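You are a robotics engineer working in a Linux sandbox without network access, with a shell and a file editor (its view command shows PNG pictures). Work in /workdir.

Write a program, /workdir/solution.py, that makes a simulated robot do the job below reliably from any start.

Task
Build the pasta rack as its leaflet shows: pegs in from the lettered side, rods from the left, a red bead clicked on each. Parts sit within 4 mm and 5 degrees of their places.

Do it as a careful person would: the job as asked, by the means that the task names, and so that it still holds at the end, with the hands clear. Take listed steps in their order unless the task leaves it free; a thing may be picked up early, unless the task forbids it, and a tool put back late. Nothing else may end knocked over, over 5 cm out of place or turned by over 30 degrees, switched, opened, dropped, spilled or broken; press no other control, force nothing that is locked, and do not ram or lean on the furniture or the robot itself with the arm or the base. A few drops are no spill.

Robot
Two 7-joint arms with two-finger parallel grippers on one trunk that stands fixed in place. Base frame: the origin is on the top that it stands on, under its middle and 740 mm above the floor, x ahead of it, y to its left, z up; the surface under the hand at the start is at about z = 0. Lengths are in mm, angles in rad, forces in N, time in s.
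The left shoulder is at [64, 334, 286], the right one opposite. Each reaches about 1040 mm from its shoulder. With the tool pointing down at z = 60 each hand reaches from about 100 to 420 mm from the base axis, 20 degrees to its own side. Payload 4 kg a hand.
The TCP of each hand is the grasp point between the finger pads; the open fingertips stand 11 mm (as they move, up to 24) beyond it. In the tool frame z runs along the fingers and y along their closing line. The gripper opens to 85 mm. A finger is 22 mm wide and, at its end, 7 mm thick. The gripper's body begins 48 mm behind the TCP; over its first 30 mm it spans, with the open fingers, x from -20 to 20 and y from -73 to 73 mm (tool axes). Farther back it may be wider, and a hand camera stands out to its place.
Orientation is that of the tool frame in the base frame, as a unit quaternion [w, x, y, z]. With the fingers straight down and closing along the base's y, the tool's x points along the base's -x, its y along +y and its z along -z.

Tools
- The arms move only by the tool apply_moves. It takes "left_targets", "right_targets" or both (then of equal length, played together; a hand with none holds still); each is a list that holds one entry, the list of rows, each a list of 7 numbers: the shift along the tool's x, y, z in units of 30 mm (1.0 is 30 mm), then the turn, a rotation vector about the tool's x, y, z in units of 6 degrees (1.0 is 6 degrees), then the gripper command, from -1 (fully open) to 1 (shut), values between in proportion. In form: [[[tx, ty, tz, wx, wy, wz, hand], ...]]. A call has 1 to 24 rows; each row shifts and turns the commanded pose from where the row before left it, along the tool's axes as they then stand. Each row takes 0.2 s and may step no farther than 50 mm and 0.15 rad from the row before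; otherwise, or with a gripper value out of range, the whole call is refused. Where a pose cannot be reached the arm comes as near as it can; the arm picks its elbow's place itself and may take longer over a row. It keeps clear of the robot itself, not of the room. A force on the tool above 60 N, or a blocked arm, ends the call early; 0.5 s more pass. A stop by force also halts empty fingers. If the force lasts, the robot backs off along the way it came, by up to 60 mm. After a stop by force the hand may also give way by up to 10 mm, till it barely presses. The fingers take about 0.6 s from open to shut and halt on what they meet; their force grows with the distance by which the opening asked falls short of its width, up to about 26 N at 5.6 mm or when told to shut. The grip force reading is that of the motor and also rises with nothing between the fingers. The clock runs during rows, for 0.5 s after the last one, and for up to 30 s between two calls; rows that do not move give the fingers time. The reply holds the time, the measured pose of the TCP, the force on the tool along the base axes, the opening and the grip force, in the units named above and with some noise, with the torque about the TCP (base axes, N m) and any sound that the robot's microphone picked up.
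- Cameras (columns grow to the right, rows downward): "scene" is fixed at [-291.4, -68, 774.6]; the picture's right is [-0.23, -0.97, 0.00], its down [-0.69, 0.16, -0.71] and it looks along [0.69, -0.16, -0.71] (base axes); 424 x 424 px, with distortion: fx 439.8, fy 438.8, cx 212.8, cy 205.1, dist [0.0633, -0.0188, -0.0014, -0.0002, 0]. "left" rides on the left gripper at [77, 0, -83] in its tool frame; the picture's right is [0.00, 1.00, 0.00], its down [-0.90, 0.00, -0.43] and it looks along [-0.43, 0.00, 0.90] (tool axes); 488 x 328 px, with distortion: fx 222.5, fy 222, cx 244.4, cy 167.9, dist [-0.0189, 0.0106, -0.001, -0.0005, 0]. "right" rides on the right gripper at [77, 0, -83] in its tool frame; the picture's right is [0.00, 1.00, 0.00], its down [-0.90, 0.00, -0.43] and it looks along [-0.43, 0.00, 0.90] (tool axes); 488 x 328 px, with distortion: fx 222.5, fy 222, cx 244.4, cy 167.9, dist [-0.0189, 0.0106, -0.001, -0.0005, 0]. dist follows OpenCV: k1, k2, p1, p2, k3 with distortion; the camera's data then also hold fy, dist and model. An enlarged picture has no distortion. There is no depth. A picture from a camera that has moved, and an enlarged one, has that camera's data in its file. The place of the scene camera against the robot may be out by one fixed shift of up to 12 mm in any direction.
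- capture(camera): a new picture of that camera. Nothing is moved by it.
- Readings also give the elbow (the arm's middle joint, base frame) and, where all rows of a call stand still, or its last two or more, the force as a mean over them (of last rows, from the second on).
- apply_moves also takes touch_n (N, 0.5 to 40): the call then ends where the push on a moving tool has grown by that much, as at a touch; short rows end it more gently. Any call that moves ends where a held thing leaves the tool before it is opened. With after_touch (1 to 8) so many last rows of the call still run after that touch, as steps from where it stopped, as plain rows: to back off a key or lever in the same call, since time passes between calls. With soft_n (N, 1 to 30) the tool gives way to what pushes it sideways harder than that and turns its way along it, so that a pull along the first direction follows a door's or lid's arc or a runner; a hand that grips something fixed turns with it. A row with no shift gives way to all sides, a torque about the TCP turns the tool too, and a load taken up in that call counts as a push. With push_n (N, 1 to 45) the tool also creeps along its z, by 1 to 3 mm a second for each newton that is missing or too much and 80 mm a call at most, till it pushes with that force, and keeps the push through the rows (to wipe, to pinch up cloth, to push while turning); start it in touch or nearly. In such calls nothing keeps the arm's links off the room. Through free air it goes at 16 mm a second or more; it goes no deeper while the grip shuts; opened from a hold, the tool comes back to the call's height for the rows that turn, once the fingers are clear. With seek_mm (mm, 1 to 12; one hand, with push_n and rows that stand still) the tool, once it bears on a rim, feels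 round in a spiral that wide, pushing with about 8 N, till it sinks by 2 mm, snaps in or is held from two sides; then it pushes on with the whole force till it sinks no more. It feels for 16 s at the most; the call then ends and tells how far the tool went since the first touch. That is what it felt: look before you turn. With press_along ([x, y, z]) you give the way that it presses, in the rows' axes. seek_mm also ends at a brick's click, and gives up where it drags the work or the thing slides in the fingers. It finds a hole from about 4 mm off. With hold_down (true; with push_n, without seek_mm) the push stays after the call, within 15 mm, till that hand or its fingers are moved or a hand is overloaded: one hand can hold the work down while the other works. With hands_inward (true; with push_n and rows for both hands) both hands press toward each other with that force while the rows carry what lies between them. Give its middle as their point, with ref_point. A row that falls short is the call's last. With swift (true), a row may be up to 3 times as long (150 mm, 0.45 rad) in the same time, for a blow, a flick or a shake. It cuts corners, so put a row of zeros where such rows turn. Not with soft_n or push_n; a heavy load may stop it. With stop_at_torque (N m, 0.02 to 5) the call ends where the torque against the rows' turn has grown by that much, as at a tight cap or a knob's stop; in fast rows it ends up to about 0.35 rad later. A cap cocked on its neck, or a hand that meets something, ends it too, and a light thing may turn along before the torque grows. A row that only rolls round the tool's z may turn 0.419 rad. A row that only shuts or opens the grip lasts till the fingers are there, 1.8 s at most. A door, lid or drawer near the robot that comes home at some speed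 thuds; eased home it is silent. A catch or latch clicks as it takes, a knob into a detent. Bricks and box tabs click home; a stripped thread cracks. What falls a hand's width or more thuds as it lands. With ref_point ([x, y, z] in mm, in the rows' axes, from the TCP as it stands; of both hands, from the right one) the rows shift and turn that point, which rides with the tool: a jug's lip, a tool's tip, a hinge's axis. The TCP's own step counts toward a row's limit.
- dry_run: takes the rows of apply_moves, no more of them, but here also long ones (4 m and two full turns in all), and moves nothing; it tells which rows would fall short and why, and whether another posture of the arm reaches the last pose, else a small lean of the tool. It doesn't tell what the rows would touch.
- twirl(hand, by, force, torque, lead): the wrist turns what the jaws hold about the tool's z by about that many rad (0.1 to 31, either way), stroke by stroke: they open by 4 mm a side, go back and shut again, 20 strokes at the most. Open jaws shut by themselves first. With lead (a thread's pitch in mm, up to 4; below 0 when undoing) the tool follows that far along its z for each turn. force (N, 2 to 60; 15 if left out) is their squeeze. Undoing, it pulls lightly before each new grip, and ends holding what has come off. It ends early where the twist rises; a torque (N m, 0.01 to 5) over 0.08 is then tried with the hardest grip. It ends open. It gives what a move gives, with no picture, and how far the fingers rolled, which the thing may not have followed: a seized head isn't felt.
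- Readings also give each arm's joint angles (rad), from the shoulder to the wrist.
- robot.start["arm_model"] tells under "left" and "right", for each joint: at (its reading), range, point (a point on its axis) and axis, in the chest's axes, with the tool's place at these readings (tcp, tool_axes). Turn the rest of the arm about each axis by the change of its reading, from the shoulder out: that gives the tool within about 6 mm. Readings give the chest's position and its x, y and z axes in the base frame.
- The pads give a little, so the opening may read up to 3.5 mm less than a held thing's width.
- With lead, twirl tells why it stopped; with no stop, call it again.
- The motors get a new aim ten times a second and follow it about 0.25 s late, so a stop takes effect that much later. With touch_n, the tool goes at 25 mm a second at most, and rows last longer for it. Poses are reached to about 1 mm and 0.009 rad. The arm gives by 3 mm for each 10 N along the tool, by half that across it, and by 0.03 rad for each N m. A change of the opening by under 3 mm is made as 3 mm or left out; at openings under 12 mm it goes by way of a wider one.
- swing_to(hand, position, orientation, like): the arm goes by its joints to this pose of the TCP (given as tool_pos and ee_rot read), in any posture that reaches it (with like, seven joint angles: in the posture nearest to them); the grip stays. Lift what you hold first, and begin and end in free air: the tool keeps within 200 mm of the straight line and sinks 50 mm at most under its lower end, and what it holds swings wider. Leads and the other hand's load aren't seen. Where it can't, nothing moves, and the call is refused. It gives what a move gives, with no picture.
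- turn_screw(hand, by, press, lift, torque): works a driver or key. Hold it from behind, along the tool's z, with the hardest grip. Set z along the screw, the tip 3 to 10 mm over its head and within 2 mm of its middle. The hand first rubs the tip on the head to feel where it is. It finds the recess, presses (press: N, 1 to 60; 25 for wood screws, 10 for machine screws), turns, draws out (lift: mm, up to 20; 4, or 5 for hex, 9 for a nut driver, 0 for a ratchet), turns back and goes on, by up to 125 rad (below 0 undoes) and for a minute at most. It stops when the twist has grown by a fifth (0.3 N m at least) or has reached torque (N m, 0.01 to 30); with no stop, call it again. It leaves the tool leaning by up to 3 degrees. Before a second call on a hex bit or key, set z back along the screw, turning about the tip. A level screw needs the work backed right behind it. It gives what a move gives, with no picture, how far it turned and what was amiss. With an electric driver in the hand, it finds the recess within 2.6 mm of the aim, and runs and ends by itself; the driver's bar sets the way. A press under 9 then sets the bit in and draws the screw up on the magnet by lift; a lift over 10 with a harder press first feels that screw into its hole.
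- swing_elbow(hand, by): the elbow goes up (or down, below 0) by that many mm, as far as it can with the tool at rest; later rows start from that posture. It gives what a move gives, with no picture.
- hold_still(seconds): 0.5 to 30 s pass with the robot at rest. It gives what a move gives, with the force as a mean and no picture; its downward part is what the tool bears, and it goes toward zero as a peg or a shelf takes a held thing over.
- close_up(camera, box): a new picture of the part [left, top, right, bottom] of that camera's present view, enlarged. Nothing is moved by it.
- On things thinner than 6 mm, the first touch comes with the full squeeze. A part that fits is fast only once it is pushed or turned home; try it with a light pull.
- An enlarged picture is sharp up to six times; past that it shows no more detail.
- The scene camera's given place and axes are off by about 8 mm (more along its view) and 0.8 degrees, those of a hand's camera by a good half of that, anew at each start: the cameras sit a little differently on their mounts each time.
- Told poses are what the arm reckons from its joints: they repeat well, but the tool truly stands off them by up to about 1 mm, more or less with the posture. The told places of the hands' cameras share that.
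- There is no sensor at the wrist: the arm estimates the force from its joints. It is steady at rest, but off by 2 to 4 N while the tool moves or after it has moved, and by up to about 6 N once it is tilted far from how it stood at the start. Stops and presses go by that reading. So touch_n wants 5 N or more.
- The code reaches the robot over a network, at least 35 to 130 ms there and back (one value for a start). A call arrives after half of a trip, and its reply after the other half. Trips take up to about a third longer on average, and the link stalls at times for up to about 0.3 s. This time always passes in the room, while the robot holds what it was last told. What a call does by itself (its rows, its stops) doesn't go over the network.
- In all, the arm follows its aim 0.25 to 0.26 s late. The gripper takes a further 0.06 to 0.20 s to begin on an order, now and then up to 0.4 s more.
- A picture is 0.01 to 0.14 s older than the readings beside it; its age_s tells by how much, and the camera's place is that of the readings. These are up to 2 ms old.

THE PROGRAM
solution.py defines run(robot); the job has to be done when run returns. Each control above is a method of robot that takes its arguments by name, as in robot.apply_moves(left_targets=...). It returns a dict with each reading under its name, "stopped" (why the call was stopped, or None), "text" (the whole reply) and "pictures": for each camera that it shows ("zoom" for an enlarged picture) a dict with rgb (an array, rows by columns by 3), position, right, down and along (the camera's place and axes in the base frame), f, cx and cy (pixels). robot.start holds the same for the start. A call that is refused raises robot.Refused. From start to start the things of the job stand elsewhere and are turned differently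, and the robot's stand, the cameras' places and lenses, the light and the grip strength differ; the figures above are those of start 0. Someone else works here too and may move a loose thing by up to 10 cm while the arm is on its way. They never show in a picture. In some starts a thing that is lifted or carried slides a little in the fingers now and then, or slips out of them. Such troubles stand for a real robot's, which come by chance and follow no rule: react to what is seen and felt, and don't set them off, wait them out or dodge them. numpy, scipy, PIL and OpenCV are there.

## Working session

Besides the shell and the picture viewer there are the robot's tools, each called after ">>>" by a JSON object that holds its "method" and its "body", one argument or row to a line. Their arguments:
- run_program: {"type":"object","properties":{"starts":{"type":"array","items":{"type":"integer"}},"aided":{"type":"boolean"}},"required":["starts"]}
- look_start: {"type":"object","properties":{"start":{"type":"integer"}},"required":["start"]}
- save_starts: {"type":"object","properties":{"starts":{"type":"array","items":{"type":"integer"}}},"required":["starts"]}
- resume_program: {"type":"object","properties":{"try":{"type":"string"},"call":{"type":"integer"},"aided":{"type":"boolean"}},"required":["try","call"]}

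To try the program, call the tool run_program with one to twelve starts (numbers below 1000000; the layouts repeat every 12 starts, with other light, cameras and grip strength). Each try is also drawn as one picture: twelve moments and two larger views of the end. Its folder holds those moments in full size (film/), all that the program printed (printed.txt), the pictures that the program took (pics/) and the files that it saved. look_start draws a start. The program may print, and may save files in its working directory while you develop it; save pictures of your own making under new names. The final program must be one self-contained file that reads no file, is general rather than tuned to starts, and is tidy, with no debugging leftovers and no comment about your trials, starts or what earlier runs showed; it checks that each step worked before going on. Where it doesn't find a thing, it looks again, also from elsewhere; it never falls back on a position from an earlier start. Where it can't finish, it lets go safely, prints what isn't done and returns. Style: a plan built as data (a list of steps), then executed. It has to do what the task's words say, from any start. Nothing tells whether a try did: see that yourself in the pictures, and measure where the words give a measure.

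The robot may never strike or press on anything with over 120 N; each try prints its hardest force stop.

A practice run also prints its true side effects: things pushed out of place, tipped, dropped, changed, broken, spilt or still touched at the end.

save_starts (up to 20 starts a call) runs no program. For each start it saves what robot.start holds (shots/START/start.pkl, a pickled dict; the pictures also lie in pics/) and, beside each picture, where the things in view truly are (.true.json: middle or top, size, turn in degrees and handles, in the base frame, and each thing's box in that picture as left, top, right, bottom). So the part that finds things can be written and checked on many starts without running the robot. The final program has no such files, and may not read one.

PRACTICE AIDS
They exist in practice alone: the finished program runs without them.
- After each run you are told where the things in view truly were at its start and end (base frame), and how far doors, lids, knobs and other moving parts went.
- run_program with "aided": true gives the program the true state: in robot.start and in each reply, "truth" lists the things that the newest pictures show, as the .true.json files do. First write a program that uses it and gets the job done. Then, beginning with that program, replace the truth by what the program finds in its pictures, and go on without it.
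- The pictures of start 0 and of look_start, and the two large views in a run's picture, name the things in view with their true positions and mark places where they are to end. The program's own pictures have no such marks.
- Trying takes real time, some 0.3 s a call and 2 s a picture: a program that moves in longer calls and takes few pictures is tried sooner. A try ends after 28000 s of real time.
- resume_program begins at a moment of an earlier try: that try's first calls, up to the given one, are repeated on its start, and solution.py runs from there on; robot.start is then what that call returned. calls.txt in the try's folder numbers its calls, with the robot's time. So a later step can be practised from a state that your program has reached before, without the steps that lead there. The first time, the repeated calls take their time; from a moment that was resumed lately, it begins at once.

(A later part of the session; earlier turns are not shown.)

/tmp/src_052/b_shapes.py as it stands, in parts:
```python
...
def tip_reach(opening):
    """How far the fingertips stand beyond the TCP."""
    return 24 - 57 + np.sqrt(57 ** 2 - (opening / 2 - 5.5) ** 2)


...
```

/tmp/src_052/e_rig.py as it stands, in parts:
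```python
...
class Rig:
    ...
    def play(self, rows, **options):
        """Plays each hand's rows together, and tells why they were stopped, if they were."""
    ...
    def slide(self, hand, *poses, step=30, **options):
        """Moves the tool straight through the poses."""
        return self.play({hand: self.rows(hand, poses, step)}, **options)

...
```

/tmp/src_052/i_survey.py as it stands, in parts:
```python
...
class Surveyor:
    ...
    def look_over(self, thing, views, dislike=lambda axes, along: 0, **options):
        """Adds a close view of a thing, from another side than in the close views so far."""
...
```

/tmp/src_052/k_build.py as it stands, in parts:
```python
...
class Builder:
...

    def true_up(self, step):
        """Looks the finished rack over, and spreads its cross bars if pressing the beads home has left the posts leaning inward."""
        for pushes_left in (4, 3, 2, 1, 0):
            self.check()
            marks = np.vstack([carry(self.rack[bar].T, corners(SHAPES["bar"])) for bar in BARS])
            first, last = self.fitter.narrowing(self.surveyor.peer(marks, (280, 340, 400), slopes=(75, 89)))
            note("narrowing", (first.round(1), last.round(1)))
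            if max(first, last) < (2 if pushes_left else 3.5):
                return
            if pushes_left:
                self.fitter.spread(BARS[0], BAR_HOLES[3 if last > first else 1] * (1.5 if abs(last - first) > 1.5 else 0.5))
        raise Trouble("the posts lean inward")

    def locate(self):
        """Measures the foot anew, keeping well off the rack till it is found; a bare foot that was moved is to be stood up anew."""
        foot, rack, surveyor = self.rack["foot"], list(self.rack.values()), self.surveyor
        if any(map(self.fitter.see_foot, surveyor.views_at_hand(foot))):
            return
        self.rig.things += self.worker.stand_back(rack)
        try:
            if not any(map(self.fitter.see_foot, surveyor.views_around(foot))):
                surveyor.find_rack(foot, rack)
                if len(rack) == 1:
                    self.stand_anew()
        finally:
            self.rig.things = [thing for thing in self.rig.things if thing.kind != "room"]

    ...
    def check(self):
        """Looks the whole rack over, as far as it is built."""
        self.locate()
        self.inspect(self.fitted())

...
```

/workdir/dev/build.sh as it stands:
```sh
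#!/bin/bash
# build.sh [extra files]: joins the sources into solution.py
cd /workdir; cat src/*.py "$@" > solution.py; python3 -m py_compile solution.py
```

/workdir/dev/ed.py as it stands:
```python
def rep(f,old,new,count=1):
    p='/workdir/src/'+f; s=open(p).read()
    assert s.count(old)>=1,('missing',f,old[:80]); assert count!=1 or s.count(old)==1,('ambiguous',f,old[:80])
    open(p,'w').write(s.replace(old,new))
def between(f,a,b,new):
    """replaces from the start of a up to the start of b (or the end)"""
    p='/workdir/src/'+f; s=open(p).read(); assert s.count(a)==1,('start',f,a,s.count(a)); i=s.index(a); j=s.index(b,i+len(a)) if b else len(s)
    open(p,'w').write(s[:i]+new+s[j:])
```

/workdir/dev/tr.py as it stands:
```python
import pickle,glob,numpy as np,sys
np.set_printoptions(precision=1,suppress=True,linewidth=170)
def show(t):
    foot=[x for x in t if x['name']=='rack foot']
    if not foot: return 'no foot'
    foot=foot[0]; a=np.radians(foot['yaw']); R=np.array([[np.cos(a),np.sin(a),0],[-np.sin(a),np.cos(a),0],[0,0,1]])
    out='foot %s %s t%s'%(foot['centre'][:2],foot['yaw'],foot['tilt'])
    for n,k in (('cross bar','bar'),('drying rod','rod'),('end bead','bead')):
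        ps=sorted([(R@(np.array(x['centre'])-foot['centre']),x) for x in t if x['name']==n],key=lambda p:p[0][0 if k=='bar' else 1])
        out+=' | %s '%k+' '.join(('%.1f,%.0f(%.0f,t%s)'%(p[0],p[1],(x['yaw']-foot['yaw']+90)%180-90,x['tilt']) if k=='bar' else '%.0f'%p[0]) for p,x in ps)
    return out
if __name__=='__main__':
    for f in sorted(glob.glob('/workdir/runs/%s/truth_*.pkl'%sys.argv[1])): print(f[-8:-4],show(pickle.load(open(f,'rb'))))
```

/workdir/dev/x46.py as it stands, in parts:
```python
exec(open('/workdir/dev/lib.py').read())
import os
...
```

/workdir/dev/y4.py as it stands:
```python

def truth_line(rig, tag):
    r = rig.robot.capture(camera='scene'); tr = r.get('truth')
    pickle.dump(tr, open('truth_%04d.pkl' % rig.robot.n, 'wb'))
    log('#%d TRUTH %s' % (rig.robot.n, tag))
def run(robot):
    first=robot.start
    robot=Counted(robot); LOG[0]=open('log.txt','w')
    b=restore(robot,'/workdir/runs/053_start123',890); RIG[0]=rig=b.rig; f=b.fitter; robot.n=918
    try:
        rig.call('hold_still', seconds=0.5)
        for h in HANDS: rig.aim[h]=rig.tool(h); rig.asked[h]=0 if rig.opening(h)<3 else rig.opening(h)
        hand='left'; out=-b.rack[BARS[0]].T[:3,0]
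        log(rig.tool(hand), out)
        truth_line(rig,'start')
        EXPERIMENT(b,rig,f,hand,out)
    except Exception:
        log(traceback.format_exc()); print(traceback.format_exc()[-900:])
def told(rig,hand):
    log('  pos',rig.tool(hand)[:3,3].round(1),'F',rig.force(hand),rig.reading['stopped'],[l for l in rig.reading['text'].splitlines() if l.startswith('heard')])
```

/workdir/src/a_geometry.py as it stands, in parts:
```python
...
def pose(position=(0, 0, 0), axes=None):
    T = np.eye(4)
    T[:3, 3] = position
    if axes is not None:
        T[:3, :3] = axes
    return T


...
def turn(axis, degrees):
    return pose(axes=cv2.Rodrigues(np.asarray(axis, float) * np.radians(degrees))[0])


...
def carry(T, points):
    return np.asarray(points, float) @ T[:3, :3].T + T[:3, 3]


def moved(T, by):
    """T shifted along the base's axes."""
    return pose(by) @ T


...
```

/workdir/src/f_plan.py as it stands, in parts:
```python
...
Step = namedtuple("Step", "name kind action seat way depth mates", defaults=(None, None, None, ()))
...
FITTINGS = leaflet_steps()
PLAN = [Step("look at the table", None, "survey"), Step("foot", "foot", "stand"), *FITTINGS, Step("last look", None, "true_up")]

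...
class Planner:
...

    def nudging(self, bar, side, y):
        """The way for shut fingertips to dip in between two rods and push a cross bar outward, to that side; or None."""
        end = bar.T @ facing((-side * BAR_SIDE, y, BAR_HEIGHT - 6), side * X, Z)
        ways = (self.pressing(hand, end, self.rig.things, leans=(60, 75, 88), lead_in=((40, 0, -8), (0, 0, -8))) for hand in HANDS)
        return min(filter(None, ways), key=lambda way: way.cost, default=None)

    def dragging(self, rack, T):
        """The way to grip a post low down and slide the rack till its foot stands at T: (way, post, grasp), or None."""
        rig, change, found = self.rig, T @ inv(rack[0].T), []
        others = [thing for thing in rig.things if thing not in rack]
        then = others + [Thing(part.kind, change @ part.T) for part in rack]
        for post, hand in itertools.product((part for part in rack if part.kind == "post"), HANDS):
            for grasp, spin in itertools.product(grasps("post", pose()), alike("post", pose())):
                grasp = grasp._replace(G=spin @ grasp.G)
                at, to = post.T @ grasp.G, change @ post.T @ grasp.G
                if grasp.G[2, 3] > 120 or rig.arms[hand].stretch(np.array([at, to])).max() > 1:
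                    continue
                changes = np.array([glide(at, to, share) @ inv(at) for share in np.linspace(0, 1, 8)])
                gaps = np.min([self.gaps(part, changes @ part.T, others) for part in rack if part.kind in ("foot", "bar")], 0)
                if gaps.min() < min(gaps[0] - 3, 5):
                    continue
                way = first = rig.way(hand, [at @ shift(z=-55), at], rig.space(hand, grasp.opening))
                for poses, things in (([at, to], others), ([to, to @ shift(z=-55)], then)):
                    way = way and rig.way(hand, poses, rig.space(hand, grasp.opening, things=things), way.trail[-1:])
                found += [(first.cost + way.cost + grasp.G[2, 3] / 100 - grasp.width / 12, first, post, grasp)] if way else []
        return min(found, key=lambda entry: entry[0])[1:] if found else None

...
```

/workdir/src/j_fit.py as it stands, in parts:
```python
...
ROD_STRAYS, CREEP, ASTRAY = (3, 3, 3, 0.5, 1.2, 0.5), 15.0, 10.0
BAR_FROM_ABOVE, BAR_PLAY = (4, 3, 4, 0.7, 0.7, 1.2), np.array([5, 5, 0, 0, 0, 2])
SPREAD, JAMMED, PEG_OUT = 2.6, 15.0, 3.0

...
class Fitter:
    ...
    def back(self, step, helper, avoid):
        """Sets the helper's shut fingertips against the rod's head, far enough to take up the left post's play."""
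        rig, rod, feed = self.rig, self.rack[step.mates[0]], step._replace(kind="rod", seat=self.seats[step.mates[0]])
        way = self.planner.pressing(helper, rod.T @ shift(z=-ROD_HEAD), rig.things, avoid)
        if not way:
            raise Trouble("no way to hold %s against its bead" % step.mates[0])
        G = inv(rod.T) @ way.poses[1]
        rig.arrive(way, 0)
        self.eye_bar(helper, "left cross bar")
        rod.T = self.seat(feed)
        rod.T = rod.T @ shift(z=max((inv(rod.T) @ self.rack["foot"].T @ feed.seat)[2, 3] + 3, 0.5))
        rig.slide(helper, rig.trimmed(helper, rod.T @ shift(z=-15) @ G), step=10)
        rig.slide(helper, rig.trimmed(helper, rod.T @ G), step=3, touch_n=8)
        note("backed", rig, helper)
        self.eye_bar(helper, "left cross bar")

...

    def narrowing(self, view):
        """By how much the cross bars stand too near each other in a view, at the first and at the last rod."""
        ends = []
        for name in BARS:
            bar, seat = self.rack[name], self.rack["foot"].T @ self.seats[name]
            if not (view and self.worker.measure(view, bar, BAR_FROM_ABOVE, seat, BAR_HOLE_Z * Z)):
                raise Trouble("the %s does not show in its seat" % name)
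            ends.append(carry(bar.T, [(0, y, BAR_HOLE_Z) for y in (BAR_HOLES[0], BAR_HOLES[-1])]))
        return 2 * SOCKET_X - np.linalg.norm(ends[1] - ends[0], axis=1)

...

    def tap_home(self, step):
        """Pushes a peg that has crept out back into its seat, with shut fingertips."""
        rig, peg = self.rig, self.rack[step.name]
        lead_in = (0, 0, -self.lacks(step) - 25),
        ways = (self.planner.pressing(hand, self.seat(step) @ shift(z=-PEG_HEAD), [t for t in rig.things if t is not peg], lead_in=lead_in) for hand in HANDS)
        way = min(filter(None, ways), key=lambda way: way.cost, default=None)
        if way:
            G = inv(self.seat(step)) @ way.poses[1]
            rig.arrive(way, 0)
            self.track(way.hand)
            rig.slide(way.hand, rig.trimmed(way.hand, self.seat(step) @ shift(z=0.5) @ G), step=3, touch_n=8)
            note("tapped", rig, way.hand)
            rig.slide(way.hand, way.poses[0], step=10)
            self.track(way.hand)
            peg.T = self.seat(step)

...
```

>>> {"method": "resume_program", "body": {
  "try": "053_start123",
  "call": 918,
  "aided": true
}}

```text
start 123: the program ran to its end; ended at 1342 s after 39 calls; force stops 1, the hardest at 374 N; side effects: pr bead2 on the floor; pr bead4 on the floor; picture: runs/057_start123/film.png
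truly, at the start (base frame, mm): rack foot middle [286.0, 206.0, 27.0], turned 19.0 degrees; rack post middle [543.0, -147.0, 9.0], turned 108.0 degrees; cross bar middle [385.0, -182.0, 22.0], turned 4.0 degrees; locking peg middle [308.0, -264.0, 8.0], turned -77.0 degrees; rack post middle [450.0, -240.0, 9.0], turned 88.0 degrees; cross bar middle [323.0, -126.0, 22.0], turned 0.0 degrees; locking peg middle [270.0, -336.0, 8.0], turned -123.0 degrees; drying rod middle [229.0, 479.0, 19.0], turned 2.0 degrees; drying rod middle [275.0, 481.0, 19.0], turned 2.0 degrees; drying rod middle [321.0, 483.0, 19.0], turned 2.0 degrees; drying rod middle [367.0, 485.0, 19.0], turned 2.0 degrees; drying rod middle [413.0, 487.0, 19.0], turned 2.0 degrees; end bead middle [222.0, -37.0, 11.0], turned -134.0 degrees; end bead middle [197.0, -118.0, 11.0], turned -104.0 degrees; end bead middle [276.0, -104.0, 11.0], turned -155.0 degrees; end bead middle [107.0, -162.0, 11.0], turned 143.0 degrees
truly, at the end (base frame, mm): rack foot middle [377.0, 409.0, 27.0], turned -1.0 degrees; rack post middle [262.0, 410.0, 135.0], turned 179.0 degrees; cross bar middle [343.0, 656.0, 28.0], turned -113.0 degrees; locking peg middle [260.0, 336.0, 20.0], turned -2.0 degrees; rack post middle [492.0, 408.0, 135.0], turned 179.0 degrees; cross bar middle [255.0, 476.0, 44.0], turned 68.0 degrees; drying rod middle [229.0, 533.0, 40.0], turned 172.0 degrees; drying rod middle [340.0, 554.0, 49.0], turned -164.0 degrees; drying rod middle [216.0, 598.0, 37.0], turned 157.0 degrees; drying rod middle [381.0, 538.0, 53.0], turned -166.0 degrees; drying rod middle [310.0, 577.0, 39.0], turned 159.0 degrees; end bead middle [404.0, 681.0, 34.0], turned -18.0 degrees; end bead middle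 [445.0, 665.0, 35.0], turned -64.0 degrees; end bead middle [279.0, 726.0, 32.0], turned -24.0 degrees; leaflet middle [654.0, 232.0, 133.0], turned -90.0 degrees
```

```bash
cd /workdir; cut -c1-120 runs/057_start123/log.txt | grep -v TRUTH | tail -n +5 | head -30; python dev/tr.py 057_start123; python - <<'EOF'
import cv2,glob,numpy as np
fs=sorted(glob.glob('/workdir/runs/057_start123/s_*.png')); print(len(fs), cv2.imread(fs[0]).shape)
ims=[cv2.imread(f) for f in fs]
cv2.imwrite('/tmp/m.png',np.vstack([np.hstack([ims[i] for i in r]) for r in ((0,3),(5,7),(9,11))]))
EOF
```

```text
watch False
  pos [410.2 224.  281.7] F [ 1.7  0.8 -0.9] None []
  pos [410.7 225.2 281.8] F [1.3 0.3 0.7] None []
  pos [410.5 226.2 281.7] F [0.9 1.1 0.9] None []
  pos [410.6 226.2 281.8] F [1.  1.1 0.9] None []
  pos [430.9 241.7 326.3] F [3.1 2.7 0. ] stopped in row 1 (left hand): the force on the tool passed its limit at 374 N 
  pos [411.2 228.3 281.8] F [1.9 1.5 1.5] None []
  pos [411.2 228.4 281.9] F [1.9 1.5 1.5] None []
  pos [411.9 230.  281.5] F [1.9 1.2 2.1] None []
  pos [411.9 229.8 281.6] F [2.  1.2 2.1] None []
  pos [411.3 230.8 281.5] F [1.1 0.9 1.5] None []
  pos [411.3 230.7 281.5] F [1.1 0.9 1.5] None []
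0920 foot [390.0, 148.0] -90.0 t0 | bar -113.0,0(-1,t1) 114.0,-0(0,t0) | rod -1 -1 -1 -1 0 | bead 142 142 142 143
0922 foot [390.0, 148.0] -90.0 t0 | bar -113.0,0(-1,t1) 114.0,-0(0,t0) | rod -1 -1 -1 -1 0 | bead 142 142 142 143
0925 foot [390.0, 148.0] -90.0 t0 | bar -113.0,0(-1,t1) 114.0,-0(0,t0) | rod -1 -1 -1 -1 0 | bead 142 142 142 143
0928 foot [390.0, 148.0] -90.0 t0 | bar -113.0,0(-1,t0) 114.0,-0(0,t0) | rod -2 -2 -1 -1 0 | bead 141 141 142 143
0931 foot [390.0, 148.0] -90.0 t0 | bar -114.0,0(-1,t0) 113.0,-0(0,t0) | rod -3 -2 -2 -2 -1 | bead 140 141 141 142
0934 foot [390.0, 148.0] -90.0 t0 | bar -114.0,0(-1,t0) 113.0,-0(0,t0) | rod -3 -2 -2 -2 -1 | bead 140 141 141 142
0937 foot [381.0, 409.0] -4.0 t12 | bar -111.7,20(79,t43) | rod -148 -4 -48 -84 -178 | bead 
0941 foot [377.0, 409.0] -1.0 t0 | bar -123.2,65(69,t11) -38.3,246(68,t5) | rod -150 2 -40 -70 -164 | bead -104
0944 foot [377.0, 409.0] -1.0 t0 | bar -123.2,65(69,t11) -38.3,246(68,t5) | rod -150 2 -40 -70 -164 | bead -104
0947 foot [377.0, 409.0] -1.0 t0 | bar -123.2,65(69,t11) -38.3,246(68,t5) | rod -150 2 -40 -70 -164 | bead -104
0950 foot [377.0, 409.0] -1.0 t0 | bar -123.2,65(69,t11) -38.3,246(68,t5) | rod -150 2 -40 -70 -164 | bead -104
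0953 foot [377.0, 409.0] -1.0 t0 | bar -123.2,65(69,t11) -38.3,246(68,t5) | rod -150 2 -40 -70 -164 | bead -104
0956 foot [377.0, 409.0] -1.0 t0 | bar -123.2,65(69,t11) -38.3,246(68,t5) | rod -150 2 -40 -70 -164 | bead -104
12 (328, 488, 3)
```

View /tmp/m.png

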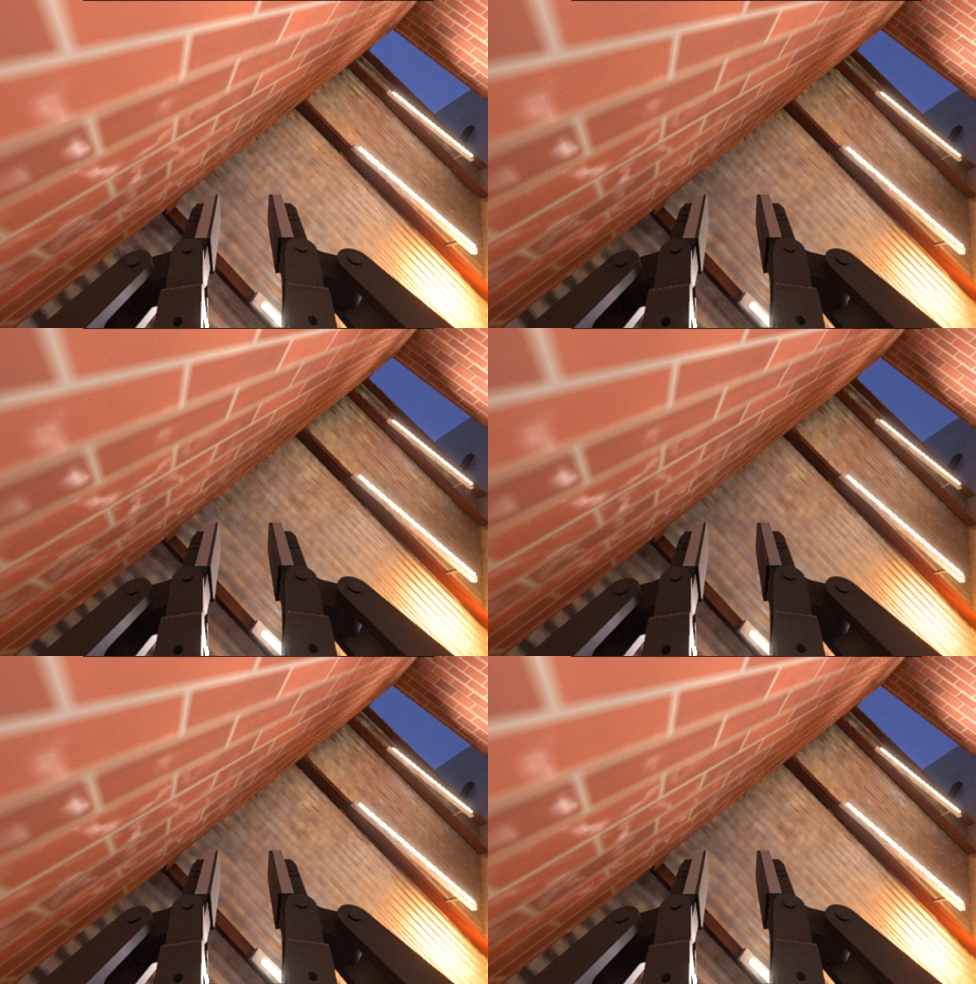

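```bash
cd /workdir && cat > /tmp/exp2.py <<'EOF'
def EXPERIMENT(b,rig,f,hand,out):
    base=rig.aim[hand]
    c=carry(base,(11,0,tip_reach(0)))
    base=moved(pose(c)@turn(Z,22)@pose(-c)@base,-2.5*out)
    rig.slide(hand,base,step=3)
    for k,d in enumerate((6,7,7.6,8.2,8.8,9.4,10,10.6,11.2,11.8,12.4,13)):
        s=rig.slide(hand,moved(base,d*out),step=2,touch_n=8); told(rig,hand); truth_line(rig,'')
        if s: break
    rig.slide(hand,base,step=2); truth_line(rig,'')
EOF
dev/build.sh dev/proto.py dev/notes.py dev/y2.py dev/y4.py /tmp/exp2.py
```

```text
(no output)
```

>>> {"method": "resume_program", "body": {
  "try": "053_start123",
  "call": 918,
  "aided": true
}}

```text
start 123: the program ran to its end; ended at 1341 s after 20 calls; force stops 1, the hardest at 254 N; side effects: pr bead3 on the floor; pr rod4 on the floor; pr bead4 on the floor; picture: runs/058_start123/film.png
truly, at the start (base frame, mm): rack foot middle [286.0, 206.0, 27.0], turned 19.0 degrees; rack post middle [543.0, -147.0, 9.0], turned 108.0 degrees; cross bar middle [385.0, -182.0, 22.0], turned 4.0 degrees; locking peg middle [308.0, -264.0, 8.0], turned -77.0 degrees; rack post middle [450.0, -240.0, 9.0], turned 88.0 degrees; cross bar middle [323.0, -126.0, 22.0], turned 0.0 degrees; locking peg middle [270.0, -336.0, 8.0], turned -123.0 degrees; drying rod middle [229.0, 479.0, 19.0], turned 2.0 degrees; drying rod middle [275.0, 481.0, 19.0], turned 2.0 degrees; drying rod middle [321.0, 483.0, 19.0], turned 2.0 degrees; drying rod middle [367.0, 485.0, 19.0], turned 2.0 degrees; drying rod middle [413.0, 487.0, 19.0], turned 2.0 degrees; end bead middle [222.0, -37.0, 11.0], turned -134.0 degrees; end bead middle [197.0, -118.0, 11.0], turned -104.0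 degrees; end bead middle [276.0, -104.0, 11.0], turned -155.0 degrees; end bead middle [107.0, -162.0, 11.0], turned 143.0 degrees
truly, at the end (base frame, mm): rack foot middle [697.0, -409.0, 62.0], turned -86.0 degrees; rack post middle [582.0, -304.0, 38.0], turned 95.0 degrees; cross bar middle [389.0, -24.0, 22.0], turned 116.0 degrees; cross bar middle [274.0, 176.0, 22.0], turned -60.0 degrees; drying rod middle [370.0, 109.0, 39.0], turned 34.0 degrees; drying rod middle [292.0, 57.0, 30.0], turned 30.0 degrees; drying rod middle [398.0, 137.0, 30.0], turned 30.0 degrees; drying rod middle [254.0, 35.0, 30.0], turned 30.0 degrees; drying rod middle [-283.0, 31.0, -732.0], turned 161.0 degrees; end bead middle [363.0, -67.0, 30.0], turned -150.0 degrees; end bead middle [325.0, -89.0, 30.0], turned 30.0 degrees; leaflet middle [609.0, 271.0, 133.0], turned -101.0 degrees; rod rest middle [321.0, 484.0, 10.0], turned -88.0 degrees
```

```bash
cd /workdir; cut -c1-120 runs/058_start123/log.txt | grep -v TRUTH | tail -n +5 | head -30; python dev/tr.py 058_start123
```

```text
  pos [419.5 223.  281.9] F [ 2.1 -1.1  0.1] None []
  pos [420.  224.5 281.8] F [ 2.3 -0.9  0.4] None []
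  pos [420.  224.3 281.8] F [ 2.2 -0.9  0.4] None []
  pos [419.6 225.4 281.8] F [2.  0.2 0.4] None []
  pos [419.3 226.2 281.8] F [2.4 0.3 0. ] None []
  pos [419.3 226.2 281.8] F [2.4 0.3 0. ] None []
  pos [405.5 237.1 309.1] F [2.3 0.1 0.3] stopped in row 1 (left hand): the force on the tool passed its limit at 254 N 
0920 foot [390.0, 148.0] -90.0 t0 | bar -113.0,0(-1,t1) 114.0,-0(0,t0) | rod -1 -1 -1 -1 0 | bead 142 142 142 143
0924 foot [390.0, 148.0] -90.0 t0 | bar -115.0,0(-1,t0) 113.0,-0(-1,t0) | rod -3 -3 -3 -3 -2 | bead 140 140 140 141
0926 foot [390.0, 148.0] -90.0 t0 | bar -115.0,0(-1,t0) 113.0,-0(-1,t0) | rod -3 -3 -3 -3 -2 | bead 140 140 140 141
0928 foot [390.0, 148.0] -90.0 t0 | bar -115.0,0(-1,t0) 113.0,-0(-1,t0) | rod -3 -3 -3 -3 -2 | bead 140 140 140 141
0930 foot [390.0, 148.0] -90.0 t0 | bar -115.0,0(-1,t0) 113.0,-0(-1,t0) | rod -3 -3 -3 -3 -2 | bead 140 140 140 141
0932 foot [390.0, 148.0] -90.0 t0 | bar -115.0,0(-1,t0) 113.0,-0(-1,t0) | rod -3 -3 -3 -3 -2 | bead 140 140 140 141
0934 foot [390.0, 148.0] -90.0 t0 | bar -115.0,0(-1,t0) 113.0,-0(-1,t0) | rod -3 -3 -3 -3 -2 | bead 140 140 140 141
0936 foot [705.0, -406.0] -84.0 t94 | bar -624.9,-368(24,t1) -412.9,-274(20,t0) | rod -1216 -486 -505 -547 -572 | bead -355 -373
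0938 foot [697.0, -409.0] -86.0 t103 | bar -613.1,-381(26,t1) -405.5,-280(22,t0) | rod -513 -474 -493 -540 -566 | bead -345 -364
```

```bash
cd /workdir && cat dev/pc.py | head -20; ls runs/053_start123/ | grep -E "ov_(89|90|91)[0-9]_" | tr '\n' ' '; python dev/pc.py 053_start123 910; python - <<'EOF'
import cv2
im=cv2.imread('/tmp/m.png'); print(im.shape)
cv2.imwrite('/tmp/m.png',cv2.resize(im,None,fx=1400/im.shape[1],fy=1400/im.shape[1],interpolation=cv2.INTER_CUBIC))
EOF
```

```text
# pc.py run call... : montage of the raw pictures of these calls (by order of picture-taking calls)
import sys,glob,cv2,re,numpy as np
run=sys.argv[1]; d='/workdir/runs/'+run
calls=[l.split() for l in open(d+'/calls.txt') if re.match(r'\d+ ',l)]
takes=[int(c[0]) for c in calls if c[3] in ('capture','close_up')]
files=sorted((f for f in glob.glob(d+'/pics/*.png') if not f.split('/')[-1].startswith('000_')),key=lambda f:int(f.split('/')[-1].split('_')[0]))
assert len(files)==len(takes),(len(files),len(takes))
ims=[]
for n in sys.argv[2:]:
    a,b=(map(int,n.split('-')) if '-' in n else (int(n),int(n)))
    for c,f in zip(takes,files):
        if a<=c<=b:
            im=cv2.imread(f); im=cv2.resize(im,(560,int(560*im.shape[0]/im.shape[1])),interpolation=cv2.INTER_AREA)
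            cv2.putText(im,'%d %s'%(c,f.split('/')[-1][:-4]),(4,16),0,.55,(0,0,255),2); ims.append(im)
cols=min(3,len(ims)) if len(ims)!=4 else 2
h=max(i.shape[0] for i in ims); m=np.zeros((h*(-(-len(ims)//cols)),560*cols,3),np.uint8)
for k,i in enumerate(ims): m[k//cols*h:k//cols*h+i.shape[0],k%cols*560:k%cols*560+560]=i
cv2.imwrite('/tmp/m.png',m)
ov_890_measure_bead.png ov_891_measure_foot.png ov_892_measure_bead.png ov_893_measure_bead.png ov_894_measure_bead.png ov_895_measure_bead.png ov_896_measure_bead.png ov_900_measure_peg.png ov_904_measure_peg.png ov_910_measure_bar.png ov_915_measure_bar.png ov_918_measure_bar.png (375, 560, 3)
```

View /tmp/m.png

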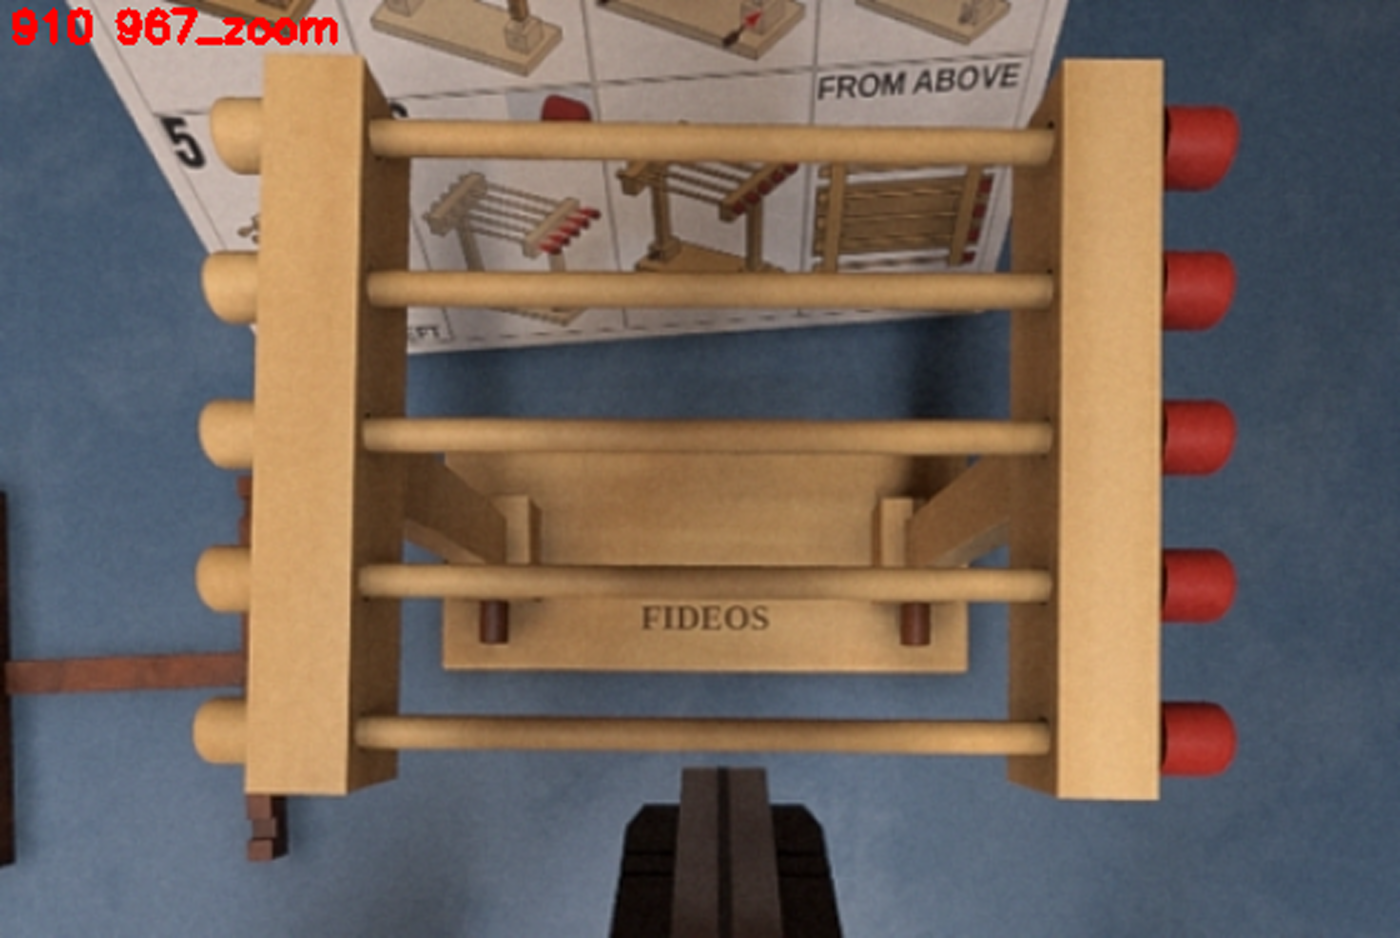

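```bash
cd /workdir && rm -rf /tmp/src_053 && cp -r src /tmp/src_053 && cat dev/ed.py && python - <<'EOF'
import sys; sys.path.insert(0,'/workdir/dev')
from ed import *
# no spreading
between('j_fit.py','    def narrowing(self, view):','    def tap_home(self, step):','')
rep('j_fit.py','''BAR_FROM_ABOVE, BAR_PLAY = (4, 3, 4, 0.7, 0.7, 1.2), np.array([5, 5, 0, 0, 0, 2])
SPREAD, JAMMED, PEG_OUT = 2.6, 15.0, 3.0''','''BAR_PLAY = np.array([5, 5, 0, 0, 0, 2])
JAMMED, PEG_OUT, TAKE_UP = 15.0, 3.0, 2.0''')
rep('j_fit.py','''far enough to take up the left post's play."""''','''far enough to take up some of the left post's play."""''')
rep('j_fit.py','feed.seat)[2, 3] + 3, 0.5))','feed.seat)[2, 3] + TAKE_UP, 0.3))')
between('f_plan.py','    def nudging(self, bar, side, y):','    def dragging(self, rack, T):','')
rep('f_plan.py','Step("last look", None, "true_up")','Step("last look", None, "look_over")')
between('k_build.py','    def true_up(self, step):','    def locate(self):','''    def look_over(self, step):
        self.check()

''')
EOF
grep -n "leans\|lead_in\|peer(" src/*.py; sed -n '/def tap_home/,/peg.T = /p' src/j_fit.py | head -3; grep -n "def look_over" -A4 src/k_build.py
```

```text
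def rep(f,old,new,count=1):
    p='/workdir/src/'+f; s=open(p).read()
    assert s.count(old)>=1,('missing',f,old[:80]); assert count!=1 or s.count(old)==1,('ambiguous',f,old[:80])
    open(p,'w').write(s.replace(old,new))
def between(f,a,b,new):
    """replaces from the start of a up to the start of b (or the end)"""
    p='/workdir/src/'+f; s=open(p).read(); assert s.count(a)==1,('start',f,a,s.count(a)); i=s.index(a); j=s.index(b,i+len(a)) if b else len(s)
    open(p,'w').write(s[:i]+new+s[j:])
src/b_shapes2.py:55:    """A folded card whose printed face looks toward -y and leans back."""
src/f_plan.py:240:    def pressing(self, hand, end, things, avoid=NO_BALLS, leans=(0, 25, 40, 55), lead_in=((0, 0, -35),)):
src/f_plan.py:242:        rig, shifts = self.rig, np.array([*lead_in, (0, 0, -3)]) @ end[:3, :3].T
src/f_plan.py:245:        leans = [(lean, roll) for lean in sorted({*leans, *np.negative(leans)}) for roll in range(0, 360, 20)]
src/f_plan.py:247:                          for lean, roll in leans])
src/f_plan.py:249:        costs, ways = stretch + np.abs(leans)[:, 0] / 80 + (1 + poses[:, 2, 2]) / 2, []
src/i_survey.py:41:    def peer(self, points, distances, hands=HANDS, **options):
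src/i_survey.py:68:            view = self.peer(np.array([(*spot, 10)]), (470, 560), slopes=(89, 75, 62), dislike=lambda axes, along: 6 + 6 * along[:, 2])
src/i_survey.py:90:        view = self.peer(carry(thing.T, corners(thing.shape)), (280, 350, 440), **options,
src/j_fit.py:384:        lead_in = (0, 0, -self.lacks(step) - 25),
src/j_fit.py:385:        ways = (self.planner.pressing(hand, self.seat(step) @ shift(z=-PEG_HEAD), [t for t in rig.things if t is not peg], lead_in=lead_in) for hand in HANDS)
    def tap_home(self, step):
        """Pushes a peg that has crept out back into its seat, with shut fingertips."""
        rig, peg = self.rig, self.rack[step.name]
237:    def look_over(self, step):
238-        self.check()
239-
240-    def locate(self):
241-        """Measures the foot anew, keeping well off the rack till it is found; a bare foot that was moved is to be stood up anew."""
```

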